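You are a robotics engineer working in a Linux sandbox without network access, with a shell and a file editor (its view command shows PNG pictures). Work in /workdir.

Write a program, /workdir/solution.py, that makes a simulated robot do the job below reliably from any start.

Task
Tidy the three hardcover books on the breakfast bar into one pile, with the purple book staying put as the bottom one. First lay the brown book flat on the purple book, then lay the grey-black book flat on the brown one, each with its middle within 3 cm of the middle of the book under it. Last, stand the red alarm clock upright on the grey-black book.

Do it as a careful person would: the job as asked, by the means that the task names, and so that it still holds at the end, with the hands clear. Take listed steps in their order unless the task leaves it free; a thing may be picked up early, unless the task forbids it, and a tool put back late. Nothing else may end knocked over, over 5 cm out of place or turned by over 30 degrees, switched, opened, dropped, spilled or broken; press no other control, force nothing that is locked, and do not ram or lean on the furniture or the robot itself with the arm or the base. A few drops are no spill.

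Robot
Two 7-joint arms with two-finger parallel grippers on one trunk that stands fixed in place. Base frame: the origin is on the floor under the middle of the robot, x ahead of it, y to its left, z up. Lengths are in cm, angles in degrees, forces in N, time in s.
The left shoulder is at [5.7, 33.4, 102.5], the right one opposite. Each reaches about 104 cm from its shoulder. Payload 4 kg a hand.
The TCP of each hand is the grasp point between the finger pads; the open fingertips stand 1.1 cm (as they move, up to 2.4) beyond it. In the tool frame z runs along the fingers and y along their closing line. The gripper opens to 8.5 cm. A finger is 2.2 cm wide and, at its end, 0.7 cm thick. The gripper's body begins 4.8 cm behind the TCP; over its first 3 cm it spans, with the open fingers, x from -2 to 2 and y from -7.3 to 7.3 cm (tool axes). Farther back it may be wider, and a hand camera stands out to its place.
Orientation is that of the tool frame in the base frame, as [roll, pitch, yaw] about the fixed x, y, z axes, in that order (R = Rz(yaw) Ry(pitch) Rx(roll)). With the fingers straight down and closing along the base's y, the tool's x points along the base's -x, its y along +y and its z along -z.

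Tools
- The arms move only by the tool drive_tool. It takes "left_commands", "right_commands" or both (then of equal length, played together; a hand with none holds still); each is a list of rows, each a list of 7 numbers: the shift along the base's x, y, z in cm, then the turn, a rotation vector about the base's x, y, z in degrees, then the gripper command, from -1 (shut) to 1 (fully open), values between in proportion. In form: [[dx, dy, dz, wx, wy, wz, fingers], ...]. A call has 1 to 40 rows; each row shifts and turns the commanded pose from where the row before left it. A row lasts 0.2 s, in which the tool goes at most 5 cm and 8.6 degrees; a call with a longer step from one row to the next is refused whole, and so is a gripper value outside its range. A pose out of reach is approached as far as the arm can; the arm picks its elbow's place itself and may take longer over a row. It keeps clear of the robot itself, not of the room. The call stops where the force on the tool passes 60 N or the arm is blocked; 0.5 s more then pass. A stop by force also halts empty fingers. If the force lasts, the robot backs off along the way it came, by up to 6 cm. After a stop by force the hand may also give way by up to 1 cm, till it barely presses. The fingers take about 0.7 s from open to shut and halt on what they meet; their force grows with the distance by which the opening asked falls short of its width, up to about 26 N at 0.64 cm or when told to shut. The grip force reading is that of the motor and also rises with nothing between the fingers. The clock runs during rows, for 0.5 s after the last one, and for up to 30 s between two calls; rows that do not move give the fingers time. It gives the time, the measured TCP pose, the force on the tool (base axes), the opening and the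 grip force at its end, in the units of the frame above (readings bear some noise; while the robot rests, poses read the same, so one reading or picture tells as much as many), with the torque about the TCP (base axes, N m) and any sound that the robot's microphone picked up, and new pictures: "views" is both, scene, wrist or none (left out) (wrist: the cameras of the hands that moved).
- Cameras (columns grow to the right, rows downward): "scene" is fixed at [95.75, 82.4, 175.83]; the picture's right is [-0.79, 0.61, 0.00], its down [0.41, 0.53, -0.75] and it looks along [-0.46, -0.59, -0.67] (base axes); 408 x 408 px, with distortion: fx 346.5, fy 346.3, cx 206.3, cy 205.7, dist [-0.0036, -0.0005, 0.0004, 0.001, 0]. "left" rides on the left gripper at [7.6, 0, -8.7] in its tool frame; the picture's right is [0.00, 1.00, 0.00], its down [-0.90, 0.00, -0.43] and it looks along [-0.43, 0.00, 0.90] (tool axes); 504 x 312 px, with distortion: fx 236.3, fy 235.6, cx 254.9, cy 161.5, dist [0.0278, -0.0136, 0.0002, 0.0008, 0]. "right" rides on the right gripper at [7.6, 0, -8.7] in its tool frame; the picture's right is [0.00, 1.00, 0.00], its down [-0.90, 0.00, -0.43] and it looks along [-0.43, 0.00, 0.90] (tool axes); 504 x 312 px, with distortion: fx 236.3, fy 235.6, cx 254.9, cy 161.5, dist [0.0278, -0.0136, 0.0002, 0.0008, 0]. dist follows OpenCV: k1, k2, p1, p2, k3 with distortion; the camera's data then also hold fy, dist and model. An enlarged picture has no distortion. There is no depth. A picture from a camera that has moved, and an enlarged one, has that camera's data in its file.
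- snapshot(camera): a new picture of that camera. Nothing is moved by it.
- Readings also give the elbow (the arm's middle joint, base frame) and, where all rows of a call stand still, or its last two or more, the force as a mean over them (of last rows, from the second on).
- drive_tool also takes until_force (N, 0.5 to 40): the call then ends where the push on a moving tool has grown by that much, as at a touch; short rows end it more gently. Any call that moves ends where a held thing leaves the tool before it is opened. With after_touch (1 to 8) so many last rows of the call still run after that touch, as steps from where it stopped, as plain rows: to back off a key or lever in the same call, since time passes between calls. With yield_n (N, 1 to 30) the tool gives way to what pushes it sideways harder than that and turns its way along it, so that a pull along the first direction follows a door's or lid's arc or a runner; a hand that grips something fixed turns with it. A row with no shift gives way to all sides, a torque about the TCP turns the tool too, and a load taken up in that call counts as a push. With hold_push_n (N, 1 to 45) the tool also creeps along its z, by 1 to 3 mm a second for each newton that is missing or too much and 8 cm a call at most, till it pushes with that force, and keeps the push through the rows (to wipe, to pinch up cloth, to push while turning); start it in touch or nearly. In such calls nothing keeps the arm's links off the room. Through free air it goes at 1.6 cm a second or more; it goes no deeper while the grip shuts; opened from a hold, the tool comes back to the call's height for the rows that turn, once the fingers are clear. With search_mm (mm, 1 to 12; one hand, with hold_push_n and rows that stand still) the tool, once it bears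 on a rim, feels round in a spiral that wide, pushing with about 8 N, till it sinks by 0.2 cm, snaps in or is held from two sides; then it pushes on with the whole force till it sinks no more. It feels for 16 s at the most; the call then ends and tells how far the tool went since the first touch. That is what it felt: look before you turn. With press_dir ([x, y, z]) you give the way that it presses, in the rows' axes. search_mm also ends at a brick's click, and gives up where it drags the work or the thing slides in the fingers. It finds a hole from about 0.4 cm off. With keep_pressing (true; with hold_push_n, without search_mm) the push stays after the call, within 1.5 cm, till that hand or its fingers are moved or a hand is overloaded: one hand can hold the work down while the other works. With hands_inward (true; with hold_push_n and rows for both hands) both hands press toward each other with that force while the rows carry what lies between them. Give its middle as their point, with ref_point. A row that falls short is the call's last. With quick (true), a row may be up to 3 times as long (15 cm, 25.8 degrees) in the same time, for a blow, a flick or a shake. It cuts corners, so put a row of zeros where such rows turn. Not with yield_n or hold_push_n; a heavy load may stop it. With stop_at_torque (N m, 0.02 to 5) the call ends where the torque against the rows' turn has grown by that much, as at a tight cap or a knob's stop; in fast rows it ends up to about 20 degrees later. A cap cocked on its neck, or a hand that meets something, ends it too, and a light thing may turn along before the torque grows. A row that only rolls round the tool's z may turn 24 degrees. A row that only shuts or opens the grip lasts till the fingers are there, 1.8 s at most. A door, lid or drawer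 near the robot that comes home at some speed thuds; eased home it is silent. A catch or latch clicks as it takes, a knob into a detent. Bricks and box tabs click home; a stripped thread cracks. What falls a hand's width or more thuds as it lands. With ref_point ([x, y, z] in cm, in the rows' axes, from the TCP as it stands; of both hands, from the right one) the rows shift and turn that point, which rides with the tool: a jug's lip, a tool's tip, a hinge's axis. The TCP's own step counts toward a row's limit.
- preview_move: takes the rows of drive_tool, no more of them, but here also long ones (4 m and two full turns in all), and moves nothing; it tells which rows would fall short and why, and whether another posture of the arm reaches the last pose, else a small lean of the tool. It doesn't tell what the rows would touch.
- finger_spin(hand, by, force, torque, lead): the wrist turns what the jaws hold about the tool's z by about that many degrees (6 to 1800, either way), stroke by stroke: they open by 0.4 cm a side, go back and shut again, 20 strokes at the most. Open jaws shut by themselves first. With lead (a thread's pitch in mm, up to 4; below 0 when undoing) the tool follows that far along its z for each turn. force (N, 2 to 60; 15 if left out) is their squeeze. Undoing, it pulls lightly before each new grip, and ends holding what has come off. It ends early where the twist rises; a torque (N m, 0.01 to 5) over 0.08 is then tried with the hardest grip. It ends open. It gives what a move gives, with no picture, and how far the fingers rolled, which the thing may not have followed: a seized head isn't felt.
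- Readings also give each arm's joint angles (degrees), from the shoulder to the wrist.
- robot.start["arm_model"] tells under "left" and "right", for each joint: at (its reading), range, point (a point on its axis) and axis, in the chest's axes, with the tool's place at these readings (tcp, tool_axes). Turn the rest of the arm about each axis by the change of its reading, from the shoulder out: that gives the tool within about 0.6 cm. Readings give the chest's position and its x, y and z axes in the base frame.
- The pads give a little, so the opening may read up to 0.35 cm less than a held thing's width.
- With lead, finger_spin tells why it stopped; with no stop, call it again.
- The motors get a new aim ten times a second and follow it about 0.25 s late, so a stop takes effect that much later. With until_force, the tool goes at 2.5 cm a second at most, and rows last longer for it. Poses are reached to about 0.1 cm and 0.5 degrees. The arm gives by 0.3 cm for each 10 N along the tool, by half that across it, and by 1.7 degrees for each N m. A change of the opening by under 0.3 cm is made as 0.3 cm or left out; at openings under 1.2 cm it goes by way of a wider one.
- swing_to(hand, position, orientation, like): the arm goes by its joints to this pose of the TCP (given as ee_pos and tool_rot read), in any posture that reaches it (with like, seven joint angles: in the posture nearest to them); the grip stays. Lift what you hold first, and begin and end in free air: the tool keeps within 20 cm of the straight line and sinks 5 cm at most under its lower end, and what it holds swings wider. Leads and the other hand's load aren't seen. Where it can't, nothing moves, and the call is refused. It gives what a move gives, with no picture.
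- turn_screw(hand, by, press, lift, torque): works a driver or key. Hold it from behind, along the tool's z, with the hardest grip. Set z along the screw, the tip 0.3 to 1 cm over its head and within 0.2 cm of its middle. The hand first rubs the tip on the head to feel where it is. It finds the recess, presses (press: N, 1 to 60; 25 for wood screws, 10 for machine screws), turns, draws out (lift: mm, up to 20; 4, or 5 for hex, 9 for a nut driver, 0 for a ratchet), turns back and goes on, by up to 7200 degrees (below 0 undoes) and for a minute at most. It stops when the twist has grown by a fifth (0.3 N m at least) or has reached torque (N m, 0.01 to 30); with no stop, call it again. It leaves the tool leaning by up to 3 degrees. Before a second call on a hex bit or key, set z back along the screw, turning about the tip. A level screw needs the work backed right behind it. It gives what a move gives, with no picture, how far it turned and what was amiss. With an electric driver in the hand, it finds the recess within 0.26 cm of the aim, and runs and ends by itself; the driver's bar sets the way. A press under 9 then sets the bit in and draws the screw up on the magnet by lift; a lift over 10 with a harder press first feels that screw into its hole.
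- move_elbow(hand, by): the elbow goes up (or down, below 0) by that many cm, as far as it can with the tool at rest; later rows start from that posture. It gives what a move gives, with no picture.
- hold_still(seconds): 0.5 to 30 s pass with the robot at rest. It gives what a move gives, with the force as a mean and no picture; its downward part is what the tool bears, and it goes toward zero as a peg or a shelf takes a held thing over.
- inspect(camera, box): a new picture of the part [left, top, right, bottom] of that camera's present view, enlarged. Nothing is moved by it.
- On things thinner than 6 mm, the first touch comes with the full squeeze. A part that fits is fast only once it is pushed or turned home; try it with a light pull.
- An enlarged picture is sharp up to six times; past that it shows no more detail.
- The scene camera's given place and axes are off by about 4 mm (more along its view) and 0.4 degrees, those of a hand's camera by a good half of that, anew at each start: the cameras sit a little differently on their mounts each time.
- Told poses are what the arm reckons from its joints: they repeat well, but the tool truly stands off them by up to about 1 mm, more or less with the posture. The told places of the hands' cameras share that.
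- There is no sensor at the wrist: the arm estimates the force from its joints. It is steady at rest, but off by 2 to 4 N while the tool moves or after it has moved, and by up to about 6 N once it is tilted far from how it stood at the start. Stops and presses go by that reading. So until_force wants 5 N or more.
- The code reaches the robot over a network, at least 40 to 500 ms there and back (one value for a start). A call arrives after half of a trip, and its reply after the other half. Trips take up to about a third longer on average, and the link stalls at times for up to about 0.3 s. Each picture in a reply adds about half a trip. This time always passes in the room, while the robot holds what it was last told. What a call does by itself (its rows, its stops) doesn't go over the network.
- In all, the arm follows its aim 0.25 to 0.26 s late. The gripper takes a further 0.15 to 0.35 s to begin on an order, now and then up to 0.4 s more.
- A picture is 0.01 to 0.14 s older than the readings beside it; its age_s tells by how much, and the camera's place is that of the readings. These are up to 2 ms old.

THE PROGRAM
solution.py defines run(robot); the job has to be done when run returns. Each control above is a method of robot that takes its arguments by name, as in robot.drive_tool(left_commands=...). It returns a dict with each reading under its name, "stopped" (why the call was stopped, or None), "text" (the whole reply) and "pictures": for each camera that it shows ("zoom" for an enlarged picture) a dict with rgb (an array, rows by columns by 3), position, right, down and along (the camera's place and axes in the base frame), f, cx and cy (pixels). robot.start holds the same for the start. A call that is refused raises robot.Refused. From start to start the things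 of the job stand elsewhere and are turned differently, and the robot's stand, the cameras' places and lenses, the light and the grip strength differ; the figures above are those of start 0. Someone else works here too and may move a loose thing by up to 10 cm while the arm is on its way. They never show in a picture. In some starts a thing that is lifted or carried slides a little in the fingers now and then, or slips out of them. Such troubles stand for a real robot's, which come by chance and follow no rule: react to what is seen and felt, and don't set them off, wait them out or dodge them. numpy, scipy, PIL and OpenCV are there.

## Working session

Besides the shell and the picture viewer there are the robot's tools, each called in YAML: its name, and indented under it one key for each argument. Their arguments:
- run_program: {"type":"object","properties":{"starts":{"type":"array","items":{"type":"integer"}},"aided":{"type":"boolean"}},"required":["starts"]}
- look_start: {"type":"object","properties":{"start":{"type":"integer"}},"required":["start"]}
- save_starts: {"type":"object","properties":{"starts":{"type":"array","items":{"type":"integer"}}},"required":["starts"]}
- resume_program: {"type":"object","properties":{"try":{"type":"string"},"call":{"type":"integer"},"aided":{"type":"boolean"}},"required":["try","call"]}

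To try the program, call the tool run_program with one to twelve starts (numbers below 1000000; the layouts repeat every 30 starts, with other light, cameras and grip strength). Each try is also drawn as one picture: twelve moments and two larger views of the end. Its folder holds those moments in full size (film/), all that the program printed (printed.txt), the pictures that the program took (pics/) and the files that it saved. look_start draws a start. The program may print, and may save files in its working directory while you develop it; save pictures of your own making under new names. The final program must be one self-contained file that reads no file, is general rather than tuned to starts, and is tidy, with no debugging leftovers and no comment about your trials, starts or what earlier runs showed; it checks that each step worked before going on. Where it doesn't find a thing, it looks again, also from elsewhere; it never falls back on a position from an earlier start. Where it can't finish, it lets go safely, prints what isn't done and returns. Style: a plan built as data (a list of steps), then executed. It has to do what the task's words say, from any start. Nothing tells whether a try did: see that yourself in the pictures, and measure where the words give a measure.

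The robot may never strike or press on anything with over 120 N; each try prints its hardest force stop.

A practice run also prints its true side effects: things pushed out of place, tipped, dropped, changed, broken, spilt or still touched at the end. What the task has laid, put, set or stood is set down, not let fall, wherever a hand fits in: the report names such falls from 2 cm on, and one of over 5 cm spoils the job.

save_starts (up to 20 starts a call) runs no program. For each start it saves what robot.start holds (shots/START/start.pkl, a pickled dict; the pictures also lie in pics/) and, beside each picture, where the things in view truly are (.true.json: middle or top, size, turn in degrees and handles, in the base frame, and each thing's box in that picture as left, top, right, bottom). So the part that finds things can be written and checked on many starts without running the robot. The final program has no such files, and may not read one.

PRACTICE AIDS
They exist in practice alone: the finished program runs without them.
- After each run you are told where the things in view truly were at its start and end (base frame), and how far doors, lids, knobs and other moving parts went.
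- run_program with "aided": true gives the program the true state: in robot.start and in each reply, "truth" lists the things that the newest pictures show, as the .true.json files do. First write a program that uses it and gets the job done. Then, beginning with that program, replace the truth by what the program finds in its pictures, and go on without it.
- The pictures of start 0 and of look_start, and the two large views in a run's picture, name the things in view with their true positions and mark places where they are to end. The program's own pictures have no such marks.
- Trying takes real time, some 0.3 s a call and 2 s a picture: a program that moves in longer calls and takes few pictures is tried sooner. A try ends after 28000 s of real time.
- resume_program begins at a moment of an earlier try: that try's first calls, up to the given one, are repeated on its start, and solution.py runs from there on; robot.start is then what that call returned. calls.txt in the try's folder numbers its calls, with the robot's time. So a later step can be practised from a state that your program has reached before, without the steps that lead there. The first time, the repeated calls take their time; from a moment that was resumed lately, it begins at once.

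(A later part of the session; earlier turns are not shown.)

```bash
cd /workdir; ls; wc -l src/*.py dev/*.py; cat src/a_facts.py src/b_vision.py
```

```text
__pycache__
dev
pics
runs
shots
solution.py
src
start0
   93 src/a_facts.py
  260 src/b_vision.py
  143 src/c_motion.py
  125 src/d_scene.py
  323 src/e_skills.py
   43 src/f_plan.py
   14 dev/cam.py
   23 dev/e1.py
   38 dev/head.py
   15 dev/inhand.py
   40 dev/kin.py
   13 dev/mont.py
   20 dev/t1.py
   14 dev/tc.py
   25 dev/tv.py
   21 dev/x1.py
   18 dev/x2.py
   13 dev/x3.py
   61 dev/z_log.py
 1302 total
"""Pile up the three books on the breakfast bar and stand the alarm clock on top.

The books are wider than the jaws, so a level hand takes each by the spine where
it overhangs the bar, lays it on the pile with the lower finger still in front
of the book below, and two fingertips then push it home.  The other hand looks
on from above.  The clock is carried by its handle.

Lengths are in cm and angles in degrees, in the robot's base frame.
"""
from dataclasses import dataclass, replace

import cv2
import numpy as np
from scipy.optimize import least_squares, minimize
from scipy.spatial.transform import Rotation

# ---------------------------------------------------------------- the things

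BAR_TOP = 91.5
BOOK_SIZE = {                    # spine to fore-edge, along the spine, thickness
    "purple": (15.5, 22.8, 2.9),
    "brown": (15.0, 22.0, 3.4),
    "grey-black": (13.6, 20.0, 3.2),
}
CLOCK_RADIUS = 4.9
CLOCK_MIDDLE = 6.45              # height of the dial's middle over the feet
CLOCK_HANDLE = 15.2              # height of the handle's crossbar
CLOCK_HEIGHT = 15.5
UP = np.array([0.0, 0.0, 1.0])


class Trouble(Exception):
    """A step did not go as meant."""


def heading(angle):
    """The level unit vector at this angle from the base's x."""
    return np.array([np.cos(np.radians(angle)), np.sin(np.radians(angle)), 0.0])


def wrap(angle, period=360.0):
    return (angle + period / 2) % period - period / 2


@dataclass
class Book:
    """A book; `top` is the middle of its upper cover, `yaw` points from spine to fore-edge."""
    name: str
    top: np.ndarray
    yaw: float = 0.0
    roll: float = 0.0
    pitch: float = 0.0

    @property
    def size(self):
        return np.array(BOOK_SIZE[self.name])

    @property
    def axes(self):
        return Rotation.from_euler("xyz", [self.roll, self.pitch, self.yaw], degrees=True).as_matrix()

    def at(self, points):
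        """Points given in the book's own axes, from `top`, in the base frame."""
        return self.top + np.asarray(points, float) @ self.axes.T

    def corners(self, grow=0.0):
        half = self.size / 2 + grow
        return self.at([[x * half[0], y * half[1], z] for z in (0, -self.size[2])
                        for x, y in ((-1, -1), (1, -1), (1, 1), (-1, 1))])


@dataclass
class Clock:
    """The upright clock; `foot` lies under its middle, `yaw` runs along its dial."""
    foot: np.ndarray
    yaw: float
    match: float = 0.0

    def corners(self):
        return np.array([self.foot + x * heading(self.yaw) + y * heading(self.yaw + 90) + z * UP
                         for x in (-5.2, 5.2) for y in (-3.2, 3.2) for z in (0, CLOCK_HEIGHT - 2)])


@dataclass
class Edge:
    """The bar's front: a point of it and the direction that leads onto the bar."""
    point: np.ndarray
    yaw: float

    def inside(self, points):
        return (np.asarray(points) - self.point) @ heading(self.yaw)


# ---------------------------------------------------------------- seeing

CELL = 0.4                       # grain of the plan views


class View:
    """A hand's picture with its camera; `free` marks what the fingers, this far apart, leave in sight."""

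    def __init__(self, picture, gap=8.5):
        self.rgb = picture["rgb"].astype(np.float32)
        self.position = np.array(picture["position"], float)
        self.axes = np.array([picture["right"], picture["down"], picture["along"]], float)
        self.focal = np.array([picture["f"], picture.get("fy", picture["f"])], float)
        self.centre = np.array([picture["cx"], picture["cy"]], float)
        self.dist = picture.get("dist", np.zeros(5))
        rows, cols = np.indices(self.rgb.shape[:2])
        outward = np.abs(cols - self.centre[0]) / self.focal[0] - 0.033 * gap
        down = (rows - self.centre[1]) / self.focal[1]
        fingers = (outward > 0) & (down > 0.04 + 0.008 * gap) & (down > 0.6 * outward - 0.05)
        self.free = (~fingers).astype(np.uint8)

    def project(self, points):
        local = (np.asarray(points, float) - self.position) @ self.axes.T
        depth = np.maximum(local[..., 2], 1e-3)
        x, y = np.clip(local[..., 0] / depth, -1.6, 1.6), np.clip(local[..., 1] / depth, -1.6, 1.6)
        k1, k2, p1, p2, k3 = self.dist
        r2 = x * x + y * y
        radial = 1 + r2 * (k1 + r2 * (k2 + r2 * k3))
        bent = [x * radial + 2 * p1 * x * y + p2 * (r2 + 2 * x * x),
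                y * radial + 2 * p2 * x * y + p1 * (r2 + 2 * y * y)]
        return np.stack(bent, -1) * self.focal + self.centre

    def sample(self, points, hidden_by=()):
        """The colours at a 2-d array of points, and which of them can be seen."""
        free = self.free.copy()
        for corners in hidden_by:
            cv2.fillConvexPoly(free, cv2.convexHull(self.project(corners).round().astype(np.int32)), 0)
        pixels = self.project(points).astype(np.float32)
        return (cv2.remap(self.rgb, pixels, None, cv2.INTER_LINEAR),
                cv2.remap(free, pixels, None, cv2.INTER_NEAREST) > 0)


def plan_grid(middle, reach, yaw=0.0, cell=CELL):
    """A level grid of points round `middle`; its rows advance along `yaw`."""
    along, across = (np.arange(-n, n + 1) * cell for n in np.round(np.divide(reach, cell)))
    return middle + along[:, None, None] * heading(yaw) + across[None, :, None] * heading(yaw + 90)


def hue_saturation(rgb):
    hsv = cv2.cvtColor(np.clip(rgb / 255, 0, 1).astype(np.float32), cv2.COLOR_RGB2HSV)
    return wrap(hsv[..., 0]), hsv[..., 1], hsv[..., 2]


def roughness(rgb):
    """Mottling in a plan view: high on the granite, low on a cover or the floor."""
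    grey = cv2.GaussianBlur(rgb.mean(-1), (0, 0), 0.6)
    detail = np.abs(grey - cv2.medianBlur(grey, 5))
    return cv2.blur(detail / (grey + 15), (3, 3))


def cover_colour(name, rgb):
    hue, saturation, value = hue_saturation(rgb)
    if name == "purple":
        return (hue > -115) & (hue < -50) & (saturation > 0.22) & (value > 0.15)
    if name == "brown":
        return (hue > 11) & (hue < 38) & (saturation > 0.38) & (value > 0.15)
    return saturation < 0.27


def cover_evidence(name, rgb):
    """Where a plan view looks like this book's cover."""
    smooth = roughness(rgb) < 0.012 if name == "grey-black" else roughness(rgb) < 0.03
    return cover_colour(name, rgb) & (smooth | (name == "purple"))


def search_book(view, guess, reach, turn, hidden_by=(), edge=None):
    """The outline near `guess` that best holds the cover's colour, and how well it does."""
    width, length, _ = guess.size
    inner = (int(round(length / CELL)) | 1, int(round(width / CELL)) | 1)
    outer = (inner[0] + 12, inner[1] + 12)
    best = (-np.inf, guess, 0.0, 0.0)
    for swing in np.arange(-turn, turn + 1, 5):
        grid = plan_grid(guess.top, np.add(reach, (width / 2 + 3, length / 2 + 3)), guess.yaw + swing)
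        rgb, seen = view.sample(grid, hidden_by)
        cover = (cover_evidence(guess.name, rgb) & seen).astype(np.float32)
        held, visible, around = (cv2.boxFilter(image, -1, box, normalize=False) / np.prod(inner) for image, box in
                                 ((cover, inner), (seen.astype(np.float32), inner), (cover, outer)))
        offset = grid - guess.top
        score = 2 * held - visible - (around - held) - 0.002 * np.linalg.norm(offset, axis=-1) - 0.0005 * abs(swing)
        score[(np.abs(offset[..., :2]) > np.add(reach, CELL)).any(-1)] = -np.inf
        if edge is not None:
            score[edge.inside(grid) < -1] = -np.inf
        cell = np.unravel_index(score.argmax(), score.shape)
        if score[cell] > best[0]:
            best = (score[cell], replace(guess, top=grid[cell], yaw=guess.yaw + swing), held[cell], visible[cell])
    return best[1:]


def cover_border(view, book, hidden_by=()):
    """Points where the cover ends at its fore-edge and its two ends: rays, and which side they belong to."""
    half = book.size / 2
    outward = np.arange(-1.7, 1.7, 0.05)
    rays, sides = [], []
    for axis, sign in ((0, 1), (1, 1), (1, -1)):
        along = np.arange(-half[1 - axis] + (0.8 if axis == 0 else 2.0), half[1 - axis] - 0.7, 0.6)
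        local = np.zeros((len(along), len(outward), 3))
        local[..., axis] = sign * (half[axis] + outward)
        local[..., 1 - axis] = along[:, None]
        points = book.at(local)
        rgb, seen = view.sample(points, hidden_by)
        own = rgb[:, :12].mean(1, keepdims=True)
        change = np.linalg.norm(rgb - own, axis=-1) / (np.linalg.norm(own, axis=-1) + 40)
        slope = np.gradient(cv2.GaussianBlur(change, (7, 1), 0), axis=1)
        for k in np.flatnonzero(seen.all(1) & cover_colour(book.name, own)[:, 0] & (change.max(1) > 0.2)):
            first = np.argmax(change[k] > 0.16)
            if first > 12:
                rays.append(points[k, first - 3 + slope[k, first - 3:first + 6].argmax()] - view.position)
                sides.append((axis, sign))
    return np.reshape(rays, (-1, 3)), np.reshape(sides, (-1, 2)).astype(int)


def fit_book(views, book, hidden_by=(), free=(3, 3, 0, 8, 0, 0)):
    """Draw the outline onto the cover's border.  `free` is the leeway in x, y, z, yaw, roll and pitch."""
    def posed(start, change):
        change = change * free
        return replace(start, top=start.top + change[:3], yaw=start.yaw + change[3],
                       roll=start.roll + change[4], pitch=start.pitch + change[5])

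    def misses(change):
        trial = posed(book, change)
        found = [0.1 * change]
        for view, (rays, sides) in zip(views, borders):
            origin, rays = (view.position - trial.top) @ trial.axes, rays @ trial.axes
            hits = origin - rays * origin[2] / rays[:, 2:]
            found.append(hits[np.arange(len(hits)), sides[:, 0]] * sides[:, 1] - trial.size[sides[:, 0]] / 2)
        return np.concatenate(found)

    change = np.zeros(6)
    for _ in range(3):
        borders = [cover_border(view, posed(book, change), hidden_by) for view in views]
        change = least_squares(misses, change, loss="soft_l1", f_scale=0.1).x
    sides = np.concatenate([sides for _, sides in borders])
    close = np.abs(misses(change)[6:]) < 0.3
    support = [int((close & (sides == side).all(1)).sum()) for side in ((0, 1), (1, 1), (1, -1))]
    return posed(book, change), support


def find_edge(views, near, books):
    """The line near this point where the light, smooth floor gives way to the dark granite, or None."""
    found = []
    for view in views:
        grid = plan_grid(np.array([near[0], view.position[1], BAR_TOP - 2]), (16, 42))
        rgb, seen = view.sample(grid, [book.corners(0.6) for book in books])
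        light = np.log(cv2.blur(rgb.mean(-1), (5, 1)) + 10)
        stone = cv2.blur(np.minimum(roughness(rgb), 0.04), (5, 5))
        rows = np.arange(8, len(grid) - 8)
        step = (np.median([light[rows - k] for k in range(1, 6)], 0) - np.median([light[rows + k] for k in range(1, 6)], 0))
        likely = (step > 0.3) & (stone[rows + 5] > 0.025) & (stone[rows - 7] < 0.025)
        likely &= np.all([seen[rows + k] for k in range(-5, 6)], 0)
        fall = np.where(likely, light[rows - 1] - light[rows + 1], 0)
        for column in np.flatnonzero(fall.max(0) > 0.2)[::2]:
            row = rows[fall[:, column].argmax()]
            level = np.exp(light[row - 3:row + 4, column])
            drops = np.maximum(-np.diff(level), 0) ** 2
            found.append(grid[row, column] + [CELL * drops @ np.arange(-2.5, 3) / drops.sum(), 0, 0])
    if len(found) < 20:
        return None
    x, y = np.array(found)[:, :2].T
    slopes = np.tan(np.radians(np.arange(-20, 20.1, 0.5)))
    offsets = x - slopes[:, None] * y
    agree = np.abs(offsets[:, :, None] - offsets[:, None, :]) < 0.4
    inliers = agree[np.unravel_index(agree.sum(2).argmax(), offsets.shape)]
    if inliers.sum() < 20 or np.ptp(y[inliers]) < 25:
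        return None
    slope, offset = np.polyfit(y[inliers], x[inliers], 1)
    return Edge(np.array([offset, 0.0, BAR_TOP]), -np.degrees(np.arctan(slope)))


def redness(rgb):
    hue, saturation, value = hue_saturation(rgb)
    return (hue > -22) & (hue < 9) & (saturation > 0.5) & (value > 0.13)


def clock_parts():
    """The red case, the dial and the two bells as point clouds round the dial's middle: x along the dial, y back."""
    turn = np.linspace(0, 2 * np.pi, 28, endpoint=False)

    def rings(profile):
        return np.vstack([np.c_[r * np.cos(turn), np.full_like(turn, y), r * np.sin(turn)] for y, r in profile])

    case = rings([(-2.5, 4.55), (-2.0, CLOCK_RADIUS), (1.5, CLOCK_RADIUS), (2.2, 4.4), (2.7, 2.0)])
    dial = rings([(-2.4, 3.9)])
    bell = rings([(5.4, 2.0), (6.1, 1.85), (6.7, 1.0)])[:, [0, 2, 1]] + [0, -0.3, 0]
    return case, dial, [Rotation.from_euler("y", lean, degrees=True).apply(bell) for lean in (-27, 27)]


CLOCK_CASE, CLOCK_DIAL, CLOCK_BELLS = clock_parts()


def clock_match(view, red, middle, axes):
    """Overlap, from 0 to 1, of the red in a view with that of a clock so placed."""
    def outline(points):
        pixels = view.project(middle + points @ axes.T) - corner
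        return cv2.convexHull((pixels * 32 + 8).round().astype(np.int32))

    corner, wanted, free = red
    drawn = np.zeros_like(wanted)
    cv2.fillConvexPoly(drawn, outline(CLOCK_CASE), 1, shift=4)
    towards = (view.position - middle) @ axes
    hidden = [bell for bell in CLOCK_BELLS if bell.mean(0) @ towards > -0.3 * np.linalg.norm(towards) * 6]
    for part in hidden + [CLOCK_DIAL] * int(towards[1] < -2.5):
        cv2.fillConvexPoly(drawn, outline(part), 0, shift=4)
    drawn &= free
    return np.count_nonzero(drawn & wanted) / max(np.count_nonzero(drawn | wanted), 1)


def red_patch(view, middle):
    """The red round a point in a view, at twice the picture's grain: its corner, the red, and what isn't covered."""
    centre = view.project(middle)
    radius = 11 * view.focal[0] / np.linalg.norm(middle - view.position)
    corner = centre - radius
    steps = np.arange(0, 2 * radius, 0.5, dtype=np.float32) - 0.25
    pixels = (np.stack(np.meshgrid(steps, steps), -1) + corner).astype(np.float32)
    free = cv2.remap(view.free, pixels, None, cv2.INTER_NEAREST)
    red = redness(cv2.remap(view.rgb, pixels, None, cv2.INTER_LINEAR)).astype(np.uint8) & free
    count, labels, stats, _ = cv2.connectedComponentsWithStats(cv2.morphologyEx(red, cv2.MORPH_OPEN, np.ones((3, 3))))
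    areas = stats[1:, cv2.CC_STAT_AREA]
    return corner, np.isin(labels, 1 + np.flatnonzero(areas >= 0.35 * areas.max(initial=0))).astype(np.uint8), free


def spot_red(view, near, reach):
    """The middle of the largest red thing near a point, at that point's height, or None."""
    grid = plan_grid(near, reach)
    rgb, seen = view.sample(grid)
    red = (redness(rgb) & seen).astype(np.float32)
    area = cv2.boxFilter(red, -1, (27, 27), normalize=False) * CELL ** 2
    cell = np.unravel_index(area.argmax(), area.shape)
    if area[cell] < 15:
        return None
    return grid[(red > 0) & (np.linalg.norm(grid - grid[cell], axis=-1) < 7)].mean(0)


def fit_clock(views, foot):
    """The upright clock near `foot` that best explains the red in these views."""
    patches = [red_patch(view, foot + CLOCK_MIDDLE * UP) for view in views]

    def mismatch(pose):
        middle = foot + [pose[0], pose[1], CLOCK_MIDDLE]
        axes = Rotation.from_euler("z", pose[2] * 15, degrees=True).as_matrix()
        return 1 - np.mean([clock_match(view, red, middle, axes) for view, red in zip(views, patches)])

    def descend(start, step, calls):
        simplex = np.vstack([start, start + step * np.eye(3)])
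        return minimize(mismatch, start, method="Nelder-Mead", options={"initial_simplex": simplex, "maxfev": calls})

    rough = sorted((descend(np.array([0.0, 0.0, turn]), 1.0, 30) for turn in range(0, 24, 2)), key=lambda r: r.fun)
    best = min((descend(result.x, 0.4, 70) for result in rough[:3]), key=lambda r: r.fun)
    return Clock(foot + [best.x[0], best.x[1], 0], wrap(best.x[2] * 15), 1 - best.fun)
```

```bash
cd /workdir; cat src/c_motion.py src/d_scene.py
```

```text
# ---------------------------------------------------------------- moving

SIDE = {"left": 1, "right": -1}
OTHER = {"left": "right", "right": "left"}
SHOULDER = np.array([5.7, 33.4, 102.5])
WRIST_BACK = 31.0                # from the TCP to the wrist's middle
EASY_REACH = (36.0, 64.0)        # from the shoulder to the wrist
EASY_POSTURE = [20, 15, 0, 65, 10, 75, -18]      # elbow up, wrist unrolled
FULL_GAP = 8.5
FINGER_HALF = 1.1                # half a finger's width


@dataclass
class Pose:
    """A pose of the TCP."""
    point: np.ndarray
    axes: np.ndarray

    def shifted(self, by):
        return Pose(self.point + by, self.axes)

    def back(self, distance):
        return self.shifted(-distance * self.axes[:, 2])

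    @property
    def azimuth(self):
        return np.degrees(np.arctan2(self.axes[1, 2], self.axes[0, 2]))


def pointing(azimuth, dip, roll=0.0):
    """Tool axes with the fingers dipping this far below level; at roll 0 the camera is on top."""
    return Rotation.from_euler("ZYZ", [azimuth, 90 + dip, 180 + roll], degrees=True).as_matrix()


def tip_ahead(gap):
    """How far the fingertips stand beyond the TCP at this opening."""
    return np.interp(gap, [0, 3.4, 5.5, FULL_GAP], [2.4, 2.2, 1.9, 1.1])


def strain(hand, pose):
    """By how much a pose lies outside the arm's easy reach."""
    span = np.linalg.norm(pose.back(WRIST_BACK).point - SHOULDER * [1, SIDE[hand], 1])
    return max(0.0, EASY_REACH[0] - span, span - EASY_REACH[1])


def difference(start, end):
    """The shift and the rotation vector from one pose to another."""
    return end.point - start.point, Rotation.from_matrix(end.axes @ start.axes.T).as_rotvec(degrees=True)


class Arms:
    """The two arms, driven from pose to pose."""

    def __init__(self, robot):
        self.robot = robot
        self.reading = robot.start
        self.aim = {hand: self.pose(hand) for hand in SIDE}
        self.opening = {hand: FULL_GAP for hand in SIDE}

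    def pose(self, hand):
        axes = Rotation.from_euler("xyz", self.reading[hand + "_tool_rot"], degrees=True).as_matrix()
        return Pose(np.array(self.reading[hand + "_ee_pos"], float), axes)

    def gap(self, hand):
        return self.reading[hand + "_finger_gap"]

    def view(self, hand):
        return View(self.robot.snapshot(camera=hand)["pictures"][hand], self.gap(hand))

    def play(self, steps, **options):
        """Play each hand's rows together, in as many calls as they need."""
        count = max(map(len, steps.values()))
        rows = {hand: [[*map(float, step), float(2 * self.opening[hand] / FULL_GAP - 1)]
                       for step in own + [np.zeros(6)] * (count - len(own))] for hand, own in steps.items()}
        for first in range(0, count, 40):
            self.reading = self.robot.drive_tool(
                **{hand + "_commands": own[first:first + 40] for hand, own in rows.items()}, **options)
            if self.reading["stopped"]:
                return

    def follow(self, paths, step=4.0, **options):
        """Take each hand through its poses; tell whether all arrived without a stop."""
        steps = {}
        for hand, path in paths.items():
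            steps[hand] = []
            for start, end in zip([self.aim[hand], *path], path):
                shift, turn = difference(start, end)
                count = int(max(np.linalg.norm(shift) / step, np.linalg.norm(turn) / min(8.0, 3 * step))) + 1
                steps[hand] += [np.r_[shift, turn] / count] * count
        self.play(steps, **options)
        arrived = {}
        for hand, path in paths.items():
            shift, turn = map(np.linalg.norm, difference(self.pose(hand), path[-1]))
            arrived[hand] = shift < 0.8 and turn < 4 and not self.reading["stopped"]
            self.aim[hand] = path[-1] if arrived[hand] else self.pose(hand)
        return all(arrived.values())

    def move(self, hand, *path, step=4.0):
        if not self.follow({hand: path}, step):
            raise Trouble(f"the {hand} hand did not get where it was sent")

    def feel(self, hand, pose, force):
        """Go slowly to a pose or to the first touch; tell whether the way was free."""
        return self.follow({hand: [pose]}, 0.5, until_force=force)

    def open_to(self, hand, gap):
        if gap != self.opening[hand]:
            self.opening[hand] = gap
            self.play({hand: [np.zeros(6)] * 4})

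    def swing(self, hand, pose):
        """Go by the joints to a pose in free air, into the posture that leaves every joint room."""
        angles = Rotation.from_matrix(pose.axes).as_euler("xyz", degrees=True)
        try:
            self.reading = self.robot.swing_to(hand=hand, position=pose.point.tolist(), orientation=angles.tolist(),
                                               like=EASY_POSTURE)
        except self.robot.Refused:
            return False
        self.aim[hand] = self.pose(hand)
        return True

    def is_at_ease(self, hand):
        return bool((np.abs(np.subtract(self.reading[hand + "_joint angles"], EASY_POSTURE)) < [35, 30, 25, 45, 45, 45, 45]).all())

    def unroll(self, hand):
        """Bring the camera to the front by half a roll away from the wrist's limit."""
        model, pose = self.robot.start["arm_model"][hand], self.aim[hand]
        sense = np.sign(np.dot(model["axis"][6], model["tool_axes"][2]) * self.reading[hand + "_joint angles"][6])
        rolls = Rotation.from_euler("z", [[-90 * sense], [-180 * sense]], degrees=True).as_matrix()
        self.follow({hand: [Pose(pose.point, pose.axes @ roll) for roll in rolls]})

    def take_posts(self, posts):
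        """Bring both hands, open, to poses in free air, each arm in its easy posture."""
        for hand, pose in posts.items():
            if self.aim[hand].axes[0, 0] < -0.5 and not self.swing(hand, pose):
                self.unroll(hand)
        self.opening = {hand: FULL_GAP for hand in SIDE}
        arrived = self.follow({hand: [pose] for hand, pose in posts.items()})
        for hand, pose in posts.items():
            if not (arrived and self.is_at_ease(hand)):
                self.swing(hand, pose)


# ---------------------------------------------------------------- keeping track

PILE = ("purple", "brown", "grey-black")
BAR_AREA = (np.array([72.0, 0.0, BAR_TOP]), (26, 52))     # middle and reach of a search of the whole bar


def lookout(hand, x, y, dip=60.0):
    """The pose from which a hand's camera looks down on the bar's front at this place."""
    return Pose(np.array([x - 3.0, y, 124.0]), pointing(0, dip))


def over(point, book, margin=0.0):
    """Whether a point lies above a book's cover."""
    return bool((np.abs((point - book.top) @ book.axes)[:2] < book.size[:2] / 2 - margin).all())


def track_book(views, guess, reach=(14, 14), turn=30, hidden_by=(), edge=None):
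    """The book as these views show it near a guess, or None."""
    sights = [search_book(view, guess, reach, turn, hidden_by, edge) for view in views]
    book, held, visible = max(sights, key=lambda sight: 2 * sight[1] - sight[2])
    if held < 0.1 or held < 0.55 * visible:
        return None
    book, support = fit_book(views, book, hidden_by)
    return book if support[0] >= 6 and max(support[1:]) >= 3 else None


class Scene:
    """Where the things were last seen."""

    def __init__(self, arms):
        self.arms = arms
        self.books = {}
        self.edge = None
        self.clock = None

    def post(self, hand, aside=20.0):
        """A hand's lookout beside the pile."""
        pile = self.books["purple"].top
        front = pile[0] - self.edge.inside(pile) if self.edge else pile[0] - 5
        return lookout(hand, front, pile[1] + SIDE[hand] * aside)

    def views_from(self, poses):
        self.arms.take_posts(poses)
        return [self.arms.view(hand) for hand in poses]

    def first_look(self):
        """Find the purple book, and from there the bar's edge."""
        middle, reach = BAR_AREA
        guess = Book("purple", middle + BOOK_SIZE["purple"][2] * UP)
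        for x, aside in ((57, 22), (50, 28), (66, 18)):
            views = self.views_from({hand: lookout(hand, x, SIDE[hand] * aside, 52) for hand in SIDE})
            purple = track_book(views, guess, reach)
            if purple:
                self.books["purple"] = purple
                break
        else:
            raise Trouble("the purple book is not to be seen")
        for aside, nearer in ((20, 0), (26, 6), (16, -4)):
            views = self.views_from({hand: self.post(hand, aside).shifted([-nearer, 0, 0]) for hand in SIDE})
            self.edge = find_edge(views, purple.top - [12, 0, 0], [purple])
            if self.edge:
                return
        raise Trouble("the bar's edge is not to be seen")

    def level_under(self, name, point):
        """The height of what lies under a point, of the bar and the books that come before this one."""
        before = PILE[:PILE.index(name)] if name in PILE else PILE
        return max([BAR_TOP] + [self.books[other].top[2] for other in before
                                if other in self.books and over(point, self.books[other])])

    def covers(self, name):
        """The outlines of the things that may hide this book."""
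        shapes = [self.books[other].corners(0.3) for other in PILE[PILE.index(name) + 1:] if other in self.books]
        return shapes + ([self.clock.corners()] if self.clock else [])

    def is_covered(self, name):
        return name in self.books and any(over(self.books[other].top, self.books[name])
                                          for other in PILE[PILE.index(name) + 1:] if other in self.books)

    def update_book(self, views, name):
        """Find a book again, near its last place or else anywhere; tell whether it is accounted for."""
        thickness = BOOK_SIZE[name][2]
        middle, reach = BAR_AREA
        hidden_by = self.covers(name)
        book = name in self.books and track_book(views, self.books[name], hidden_by=hidden_by, edge=self.edge)
        if self.is_covered(name) and (not book or np.linalg.norm(book.top - self.books[name].top) < 1.5):
            return True
        book = book or track_book(views, Book(name, middle + thickness * UP, self.edge.yaw), reach, 90, hidden_by, self.edge)
        if book:
            rise = self.level_under(name, book.top) + thickness - book.top[2]
            book = replace(book, top=book.top + rise * UP)
            if abs(rise) > 0.3:
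                book = track_book(views, book, (7, 7), 10, hidden_by, self.edge)
        if book:
            self.books[name] = book
        return bool(book)

    def update_clock(self, views, reach=14):
        """Find the clock again; tell whether it was seen."""
        searches = [(self.clock.foot, (reach, reach))] if self.clock else []
        for foot, span in searches + [(BAR_AREA[0] + [10, 0, 0], BAR_AREA[1])]:
            spots = [spot_red(view, foot + CLOCK_MIDDLE * UP, span) for view in views]
            sights = [(view, spot) for view, spot in zip(views, spots) if spot is not None]
            if sights:
                spot = np.mean([spot for _, spot in sights], 0)
                spot[2] = self.level_under("clock", spot)
                clock = fit_clock([view for view, _ in sights], spot)
                if clock.match > 0.4:
                    self.clock = clock
                    return True
        return False

    def survey(self):
        """Take both hands to their lookouts and find everything, from other places too if need be."""
        if self.edge is None:
            self.first_look()
        for aside, dip in ((20, 60), (30, 45), (17, 70)):
            views = self.views_from({hand: replace(self.post(hand, aside), axes=pointing(0, dip)) for hand in SIDE})
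            missing = [] if self.update_clock(views) else ["alarm clock"]
            missing += [name + " book" for name in reversed(PILE) if not self.update_book(views, name)]
            if not missing:
                return
        raise Trouble("not to be seen: " + ", ".join(missing))
```

```bash
cd /workdir; cat src/e_skills.py src/f_plan.py dev/z_log.py dev/build.sh dev/lg.sh
```

```text
# ---------------------------------------------------------------- handling the books

CLEARANCE = 0.55                 # kept between the lower fingertip and what it passes
OVERHANG = 4.0                   # of the spine beyond the bar, for a full grip
FULL_DEPTH = 3.4                 # how far the fingers then reach onto the covers
LEAST_DEPTH = 0.7
CENTRED = 1.4                    # offset that is left between two books' middles


def spine_grip(hand, book, edge, skew):
    """The level pose that takes the spine with the lower fingertip clear of the bar, and the grip's depth."""
    width, _, thickness = book.size
    azimuth = book.yaw + skew
    spine = book.at([-width / 2, 0, -thickness / 2])
    room = -edge.inside(spine) - CLEARANCE - FINGER_HALF * abs(np.sin(np.radians(azimuth - edge.yaw)))
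    depth = min(room, FULL_DEPTH)
    tip = spine + depth / 2 * (heading(book.yaw) + heading(azimuth))
    return Pose(tip, pointing(azimuth, 0, 90 * SIDE[hand])).back(tip_ahead(thickness)), depth


def laying_pose(grip, book, base, turn=0.0):
    """The hand's pose that lays a held book on another, as far on as the lower finger allows."""
    spin = Rotation.from_euler("z", wrap(base.yaw + turn - book.yaw), degrees=True).as_matrix()
    centred = Pose(base.top + spin @ (grip.point - book.top), spin @ grip.axes)
    centred.point[2] = base.top[2] + book.size[2] / 2
    tip = centred.back(-tip_ahead(book.size[2])).point
    lead = ((tip - base.top) @ heading(base.yaw) + base.size[0] / 2 + CLEARANCE
            + FINGER_HALF * abs(np.sin(np.radians(centred.azimuth - base.yaw))))
    return centred.shifted(-lead * heading(base.yaw))


def choose_grip(book, base, edge):
    """The hand, and its skew to the book, that reach both the book and the pile most easily."""
    def cost(choice):
        hand, skew = choice
        grip, _ = spine_grip(hand, book, edge, skew)
        return 2 * strain(hand, grip) + strain(hand, laying_pose(grip, book, base)) + 0.2 * abs(skew)

    return min(((hand, skew) for hand in SIDE for skew in range(-30, 31, 5)), key=cost)


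def slide_book(scene, name, shift, yaw):
    """Slide a book with the fingertips, along `yaw` with two of them or across it with shut fingers."""
    arms, book = scene.arms, scene.books[name]
    way = shift / np.linalg.norm(shift)
    forward = way @ heading(yaw)
    sideways = abs(forward) < 0.7
    gap = 0.0 if sideways else FULL_GAP
    half = book.size[1 if sideways else 0] / 2
    askew = np.radians(min(abs(wrap(book.yaw - yaw, 180)), 50))

    def stroke(dip):
        axes = pointing(yaw, dip)
        pushing = forward > 0.7
        corner = tip_ahead(gap) * axes[:, 2] + (FINGER_HALF if pushing else -FINGER_HALF) * axes[:, 0]
        slack = 0.9 if sideways else 0.0 if pushing else 1.7 / np.tan(np.radians(dip))
        end = Pose(book.top + shift - (half + slack) * way - (1.2 if pushing else 1.7) * UP - corner, axes)
        return end.shifted(-shift - (1.3 + half / np.cos(askew) - half + 5 * np.tan(askew)) * way), end

    def cost(choice):
        hand, dip = choice
        start, end = stroke(dip)
        return (strain(hand, start) + strain(hand, end) + 0.03 * abs(dip - (50 if forward > 0.7 else 70))
                - 0.05 * SIDE[hand] * (book.top[1] - scene.books["purple"].top[1] / 2))

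    hand, dip = min(((hand, dip) for hand in SIDE for dip in range(40, 71, 5)), key=cost)
    start, end = stroke(dip)
    rise = (max(other.top[2] for other in scene.books.values()) + 6 - start.point[2]) * UP
    arms.follow({OTHER[hand]: [scene.post(OTHER[hand], 32)], hand: [start.shifted(rise).back(10), start.shifted(rise)]})
    arms.open_to(hand, gap)
    if arms.feel(hand, start, 6):
        arms.feel(hand, end, 18)
    clear = arms.aim[hand].shifted(-way)
    arms.move(hand, clear, clear.shifted(rise))


def holds_book(arms, hand, name):
    return abs(arms.gap(hand) - BOOK_SIZE[name][2]) < 0.5


def take_book(scene, hand, name, skew):
    """Close a level hand on the spine, after drawing the book out far enough for a full grip."""
    arms, thickness = scene.arms, BOOK_SIZE[name][2]
    grip, _ = spine_grip(hand, scene.books[name], scene.edge, skew)
    arms.opening[hand] = thickness + 2.4
    arms.move(hand, grip.back(8))
    for _ in range(5):
        if not scene.update_book([arms.view(OTHER[hand])], name):
            raise Trouble(f"the {name} book is no longer where it was")
        book = scene.books[name]
        grip, depth = spine_grip(hand, book, scene.edge, skew)
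        if depth < LEAST_DEPTH or strain(hand, grip) > 3:
            raise Trouble(f"the {name} book has been moved")
        aside = np.cross(grip.point - arms.pose(hand).point, grip.axes[:, 2])
        if np.linalg.norm(aside) > 1.5:
            arms.move(hand, arms.pose(hand).back(3), grip.back(8))
            continue
        if np.linalg.norm(grip.point - arms.pose(hand).point) > 4.5:
            arms.move(hand, grip.back(4))
            continue
        if not arms.feel(hand, grip, 7):
            arms.move(hand, arms.pose(hand).back(CLEARANCE))
        arms.open_to(hand, 0)
        if not holds_book(arms, hand, name):
            raise Trouble(f"the fingers missed the {name} book")
        lacking = OVERHANG + scene.edge.inside(book.at([-book.size[0] / 2, 0, 0]))
        if lacking < 0.7:
            return
        arms.move(hand, grip.shifted(-lacking * heading(scene.edge.yaw) + 0.15 * UP), step=0.7)
        arms.open_to(hand, thickness + 2.4)
    raise Trouble(f"no full grip on the {name} book")


def carried(book, before, after):
    """Where a book is after the level hand that holds it has moved."""
    spin = after.axes @ before.axes.T
    return replace(book, top=after.point + spin @ (book.top - before.point), yaw=book.yaw + after.azimuth - before.azimuth)


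def lay_book(scene, name, under):
    """Carry a book by its spine onto another, or first draw it to the bar's edge."""
    arms, book, edge = scene.arms, scene.books[name], scene.edge
    hand, skew = choose_grip(book, scene.books[under], edge)
    watcher = OTHER[hand]
    if spine_grip(hand, book, edge, skew)[1] < LEAST_DEPTH + 0.1:
        lacking = OVERHANG - 1.0 + edge.inside(book.top) - book.size[0] / 2
        return slide_book(scene, name, -lacking * heading(edge.yaw), edge.yaw)

    between = SIDE[watcher] * (0.6 * book.top[1] - 0.6 * scene.books["purple"].top[1])
    arms.move(watcher, scene.post(watcher, between))
    take_book(scene, hand, name, skew)

    height = scene.books[under].top[2] + book.size[2] / 2 + 2.0
    for attempt in range(6):
        before, book, base = arms.pose(hand), scene.books[name], scene.books[under]
        turn = min(range(-30, 31, 5), key=lambda t: strain(hand, laying_pose(before, book, base, t)) + 0.25 * abs(t))
        laying = laying_pose(before, book, base, turn)
        hover = laying.shifted((height - laying.point[2]) * UP)
        if attempt == 0:
            path = [before.shifted((height - before.point[2]) * UP)]
        elif np.linalg.norm(hover.point - before.point) > 0.8:
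            inward = heading(base.yaw)
            excess = max(0.0, (before.point - hover.point) @ inward - 1.8)
            path = [before.shifted(-excess * inward), hover.shifted(1.5 * inward), hover] if attempt == 1 else [hover]
        else:
            break
        arms.move(hand, *path, step=1.5)
        if not holds_book(arms, hand, name):
            raise Trouble(f"the {name} book slipped out of the fingers")
        view = arms.view(watcher)
        book = track_book([view], carried(book, before, arms.pose(hand)), (4, 5), 20)
        if not book:
            raise Trouble(f"the {name} book is not to be seen in the hand")
        scene.books[name] = book
        scene.update_book([view], under)
    else:
        raise Trouble(f"the {name} book does not come to rest over the {under} book")

    arms.feel(hand, laying, 10)
    scene.books[name] = carried(book, before, arms.pose(hand))
    arms.open_to(hand, book.size[2] + 2.0)
    arms.move(hand, arms.pose(hand).back(6), step=2.0)


def book_offset(scene, name, under):
    """From a book's middle to that of the book under it, level."""
    return (scene.books[under].top - scene.books[name].top) * [1, 1, 0]


def book_is_on(scene, name, under):
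    return over(scene.books[name].top, scene.books[under])


def book_is_centred(scene, name, under):
    return np.linalg.norm(book_offset(scene, name, under)) < CENTRED


def centre_book(scene, name, under):
    """Slide a book over the one under it, along whichever side it is farther off."""
    offset, yaw = book_offset(scene, name, under), scene.books[under].yaw
    way = max((heading(yaw), heading(yaw + 90)), key=lambda way: abs(offset @ way))
    slide_book(scene, name, (offset @ way) * way, yaw)


# ---------------------------------------------------------------- handling the clock

HOOK_DIP = 18.0
HOOK_GAP = 1.8
HOOK_DEPTH = 1.9                 # how far the lower finger reaches through the handle


def hook_pose(hand, foot, azimuth):
    """The pose with the lower finger through the clock's handle and the upper one over it."""
    axes = pointing(azimuth, HOOK_DIP, 90 * SIDE[hand])
    return Pose(foot + (CLOCK_HANDLE + 0.1) * UP, axes).back(tip_ahead(HOOK_GAP) - HOOK_DEPTH)


def pinch_pose(foot, azimuth, dip):
    """The pose with a finger before and a finger behind the clock's handle."""
    return Pose(foot + (CLOCK_HANDLE - 0.4) * UP, pointing(azimuth, dip)).back(0.4)


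def outward_turn(hand, azimuth):
    """By how much a hand points to its own side, which brings its wrist toward the other arm."""
    return max(0.0, SIDE[hand] * azimuth - 20)


def hook_choices(clock):
    """Cost, hand and azimuth of each way to put a finger squarely enough through the handle."""
    return [(strain(hand, hook_pose(hand, clock.foot + 5 * UP, azimuth)) + 0.08 * abs(askew)
             + 0.01 * abs(azimuth) + 0.1 * outward_turn(hand, azimuth), hand, azimuth)
            for hand in SIDE for side in (-90, 90) for askew in range(-20, 21, 5)
            for azimuth in [wrap(clock.yaw + side + askew)] if abs(azimuth) < 110]


def can_hook(clock):
    return min(hook_choices(clock))[0] < 3.0


def holds_handle(arms, hand):
    return 0.12 < arms.gap(hand) < 0.9


def see_clock_still(scene, views):
    """Find the clock more exactly; it has to stand where it stood."""
    before = scene.clock
    if not scene.update_clock(views) or np.linalg.norm(scene.clock.foot - before.foot) > 2.0:
        raise Trouble("the clock has been moved")


def turn_clock(scene, under):
    """Pinch the handle and turn the clock where it stands, so that a finger can go through the handle."""
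    arms, clock = scene.arms, scene.clock

    def cost(choice):
        hand, start, end, dip = choice
        return (sum(strain(hand, pinch_pose(clock.foot, azimuth, dip)) + 0.1 * outward_turn(hand, azimuth) for azimuth in (start, end))
                + 0.04 * abs(wrap(start - clock.yaw, 180)) + 0.01 * abs(end - start) + 0.03 * abs(dip - 50) + 2 * ease[end])

    azimuths = range(-70, 71, 10)
    ease = {end: min(hook_choices(replace(clock, yaw=end)))[0] for end in azimuths}
    hand, start, end, dip = min(((hand, start, end, dip) for hand in SIDE for start in azimuths for end in azimuths
                                 for dip in (20, 30, 40, 50) if abs(wrap(start - clock.yaw, 180)) < 50), key=cost)
    arms.follow({OTHER[hand]: [scene.post(OTHER[hand], 30)]})
    for standoff in (14, 6):
        arms.move(hand, pinch_pose(scene.clock.foot, start, dip).back(standoff))
        see_clock_still(scene, [arms.view(hand)])
    foot = scene.clock.foot
    arms.move(hand, pinch_pose(foot, start, dip), step=2.0)
    arms.open_to(hand, 0)
    if not holds_handle(arms, hand):
        raise Trouble("the fingers missed the clock's handle")
    arms.move(hand, *(pinch_pose(foot + 0.5 * UP, azimuth, dip) for azimuth in np.linspace(start, end, 8)),
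              pinch_pose(foot, end, dip), step=2.0)
    arms.open_to(hand, FULL_GAP)
    arms.move(hand, arms.aim[hand].back(8), step=2.0)


def stand_clock(scene, under):
    """Carry the clock onto the top book with a finger through its handle."""
    arms = scene.arms
    _, hand, azimuth = min(hook_choices(scene.clock))
    watcher = OTHER[hand]
    arms.follow({watcher: [scene.post(watcher, 30)]})
    arms.move(hand, pinch_pose(scene.clock.foot, azimuth, 40).back(14))
    views = [arms.view(hand)]
    see_clock_still(scene, views)
    _, _, azimuth = min(choice for choice in hook_choices(scene.clock) if choice[1] == hand)
    arms.opening[hand] = HOOK_GAP
    for standoff in (12, 4):
        arms.move(hand, hook_pose(hand, scene.clock.foot, azimuth).back(standoff))
        view = arms.view(hand)
        settled = scene.clock
        see_clock_still(scene, [view])
        scene.clock = settled
        views.append(view)
        see_clock_still(scene, views)
    hook = hook_pose(hand, scene.clock.foot, azimuth)
    arms.move(hand, hook.back(3.5), hook, step=1.0)
    arms.open_to(hand, 0)
    if not holds_handle(arms, hand):
        raise Trouble("the fingers missed the clock's handle")

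    scene.update_book([arms.view(watcher)], under)
    goal = scene.books[under].top
    turned = min(range(-70, 71, 5), key=lambda a: strain(hand, hook_pose(hand, goal, a)) + 0.1 * outward_turn(hand, a)
                 + 0.02 * abs(a - azimuth))
    above = hook_pose(hand, goal + 1.3 * UP, turned)
    lifted = hook.shifted((above.point[2] - hook.point[2]) * UP)
    if not arms.follow({hand: [lifted, above]}, 1.5) or not holds_handle(arms, hand):
        raise Trouble("the clock did not get over the pile")
    arms.feel(hand, above.shifted(-1.4 * UP), 5)
    scene.clock = replace(scene.clock, foot=goal)
    arms.open_to(hand, HOOK_GAP)
    arms.move(hand, arms.aim[hand].back(7), step=1.0)


def clock_is_on(scene, under):
    return over(scene.clock.foot, scene.books[under], 3.0)


def clock_is_ready(scene, under):
    return clock_is_on(scene, under) or can_hook(scene.clock)


def stand_back(scene):
    """Set down whatever is held, let go, and draw both hands back to where they are free."""
    arms = scene.arms
    for hand in SIDE:
        if arms.opening[hand] == 0 and arms.gap(hand) > 0.12:
            arms.feel(hand, arms.aim[hand].shifted(-12 * UP), 7)
            arms.open_to(hand, arms.gap(hand) + 1.5)
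        pose = arms.aim[hand]
        if abs(pose.axes[2, 2]) < 0.2:
            room = scene.edge.inside(pose.point) + 10.5
        else:
            room = min(8.0, (122 - pose.point[2]) / max(-pose.axes[2, 2], 0.3))
        if room > 0.5:
            arms.follow({hand: [pose.back(room)]}, 2.0)
        if abs(pose.axes[2, 2]) < 0.2:
            arms.follow({hand: [scene.post(hand)]})


# ---------------------------------------------------------------- the plan

@dataclass
class Step:
    words: str
    do: callable
    is_done: callable
    things: tuple


PLAN = [
    Step("lay the brown book on the purple book", lay_book, book_is_on, ("brown", "purple")),
    Step("centre the brown book on the purple book", centre_book, book_is_centred, ("brown", "purple")),
    Step("lay the grey-black book on the brown book", lay_book, book_is_on, ("grey-black", "brown")),
    Step("centre the grey-black book on the brown book", centre_book, book_is_centred, ("grey-black", "brown")),
    Step("turn the alarm clock's handle toward a hand", turn_clock, clock_is_ready, ("grey-black",)),
    Step("stand the alarm clock on the grey-black book", stand_clock, clock_is_on, ("grey-black",)),
]
MOST_ROUNDS = 16


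def run(robot):
    """Look, do the first step of the plan that does not hold yet, and look again, until all of them hold."""
    arms = Arms(robot)
    scene = Scene(arms)
    left_to_do = PLAN
    for rounds_left in range(MOST_ROUNDS, -1, -1):
        try:
            scene.survey()
            left_to_do = [step for step in PLAN if not step.is_done(scene, *step.things)]
            if not left_to_do or not rounds_left:
                break
            print("Next:", left_to_do[0].words)
            left_to_do[0].do(scene, *left_to_do[0].things)
        except (Trouble, robot.Refused) as trouble:
            print("Trouble:", trouble)
        stand_back(scene)
    for step in left_to_do:
        print("Not done:", step.words)
    if not left_to_do:
        print("Done: the books are piled and the clock stands on them.")


# ======== DEV ONLY
import pickle as _pk, time as _time, traceback as _tb
np.set_printoptions(precision=2,suppress=True,linewidth=220)
_LOG=open('log.txt','w')
def _log(*a): print(*a,file=_LOG,flush=True)
_NM={220:'brown',228:'purple',200:'grey-black'}
_TR={}
def _truth(r):
    o={}
    for t in r.get('truth') or []:
        if t['name']=='book':o[_NM[round(max(t['size'])*10)]]=t
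        if t['name']=='alarm clock':o['clock']=t
    return o
class _Proxy:
    def __init__(s,robot): s._r=robot; s.start=robot.start; s.Refused=robot.Refused; s.n=0; s.pics=[]; s.last=robot.start
    def __getattr__(s,k):
        f=getattr(s._r,k)
        def call(**a):
            s.n+=1
            fr=[x.name for x in _tb.extract_stack()[:-1] if x.name not in('play','follow','run','_run','<module>','<listcomp>','call')][-3:]
            try: r=f(**a)
            except Exception as e: _log(s.n,k,'REFUSED',e); raise
            if k=='snapshot':
                T=_truth(r); ch=''
                for n,t in T.items():
                    if n not in _TR or np.linalg.norm(np.subtract(t['centre'],_TR[n]['centre']))>0.15 or t.get('tilt')!=_TR[n].get('tilt'):
                        ch+=f" {n}={t['centre']} yaw{t.get('yaw')} tilt{t.get('tilt')} z{t['foot_top_z']}"
                    _TR[n]=t
                _log(f"{s.n} snap {a['camera']} {fr}",'TRUTH'+ch if ch else '')
                s.pics.append((s.n,a['camera'],r['pictures'][a['camera']],r.get('truth'),{q:s.last[q] for q in s.last if q.startswith(('left_','right_'))}))
            else:
                if 'time' in r: s.last=r
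                for h in SIDE:
                    if h+'_commands' in a or a.get('hand')==h:
                        _log(f"{s.n} t={r['time']} {'>'.join(fr)} {h} n={len(a.get(h+'_commands',[]))} p={r[h+'_ee_pos']} r={r[h+'_tool_rot']} F={r[h+'_ft_force']} gap={r[h+'_finger_gap']} q={[round(x) for x in r[h+'_joint angles']]}",'STOP '+str(r['stopped']) if r['stopped'] else '')
                for l in r['text'].split('\n'):
                    if l.strip() and not l.startswith(('left_','right_','chest','time')) and 'joints allow' not in l: _log('      >>',l[:250])
            return r
        return call
_ub=Scene.update_book
def _ub2(s,views,name):
    ok=_ub(s,views,name); b=s.books.get(name); t=_TR.get(name)
    _log('      book',name,ok,b and b.top,b and np.round([b.yaw,b.roll,b.pitch],1),'err',b and t and b.at([0,0,-b.size[2]/2])-t['centre']); return ok
Scene.update_book=_ub2
_uc=Scene.update_clock
def _uc2(s,*a,**k):
    ok=_uc(s,*a,**k); b=s.clock; t=_TR.get('clock')
    _log('      clock',ok,b and b.foot,b and np.round([b.yaw,b.match],2),'err',b and t and (b.foot+7.7*UP-t['centre'],round(wrap(b.yaw-t['yaw'])))); return ok
Scene.update_clock=_uc2
_run=run; _print=print
def print(*a,**k):
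    if 'file' in k: return _print(*a,**k)
    _print('##',*a,file=_LOG,flush=True)
    if not str(a[0]).startswith('Next'): _print(*a)
def run(robot):
    p=_Proxy(robot)
    try: _run(p)
    except Exception: _log(_tb.format_exc()); _print(_tb.format_exc()[-600:])
    _pk.dump(p.pics,open('pics.pkl','wb'))
#!/bin/sh
cd /workdir
if [ "$1" = final ]; then cat src/*.py > solution.py; else cat src/*.py dev/z_log.py > solution.py; fi
python3 -m py_compile solution.py && wc -l solution.py
#!/bin/sh
# lg.sh RUN FROM TO
awk -v a=$2 -v b=$3 '/^[0-9]+ /{n=$1} n>=a && n<=b' /workdir/runs/$1/log.txt | sed -e 's/_run_module_as_main>//; s/_run_code>//; s/\[._run_code., /[/' | cut -c1-${4:-230}
```

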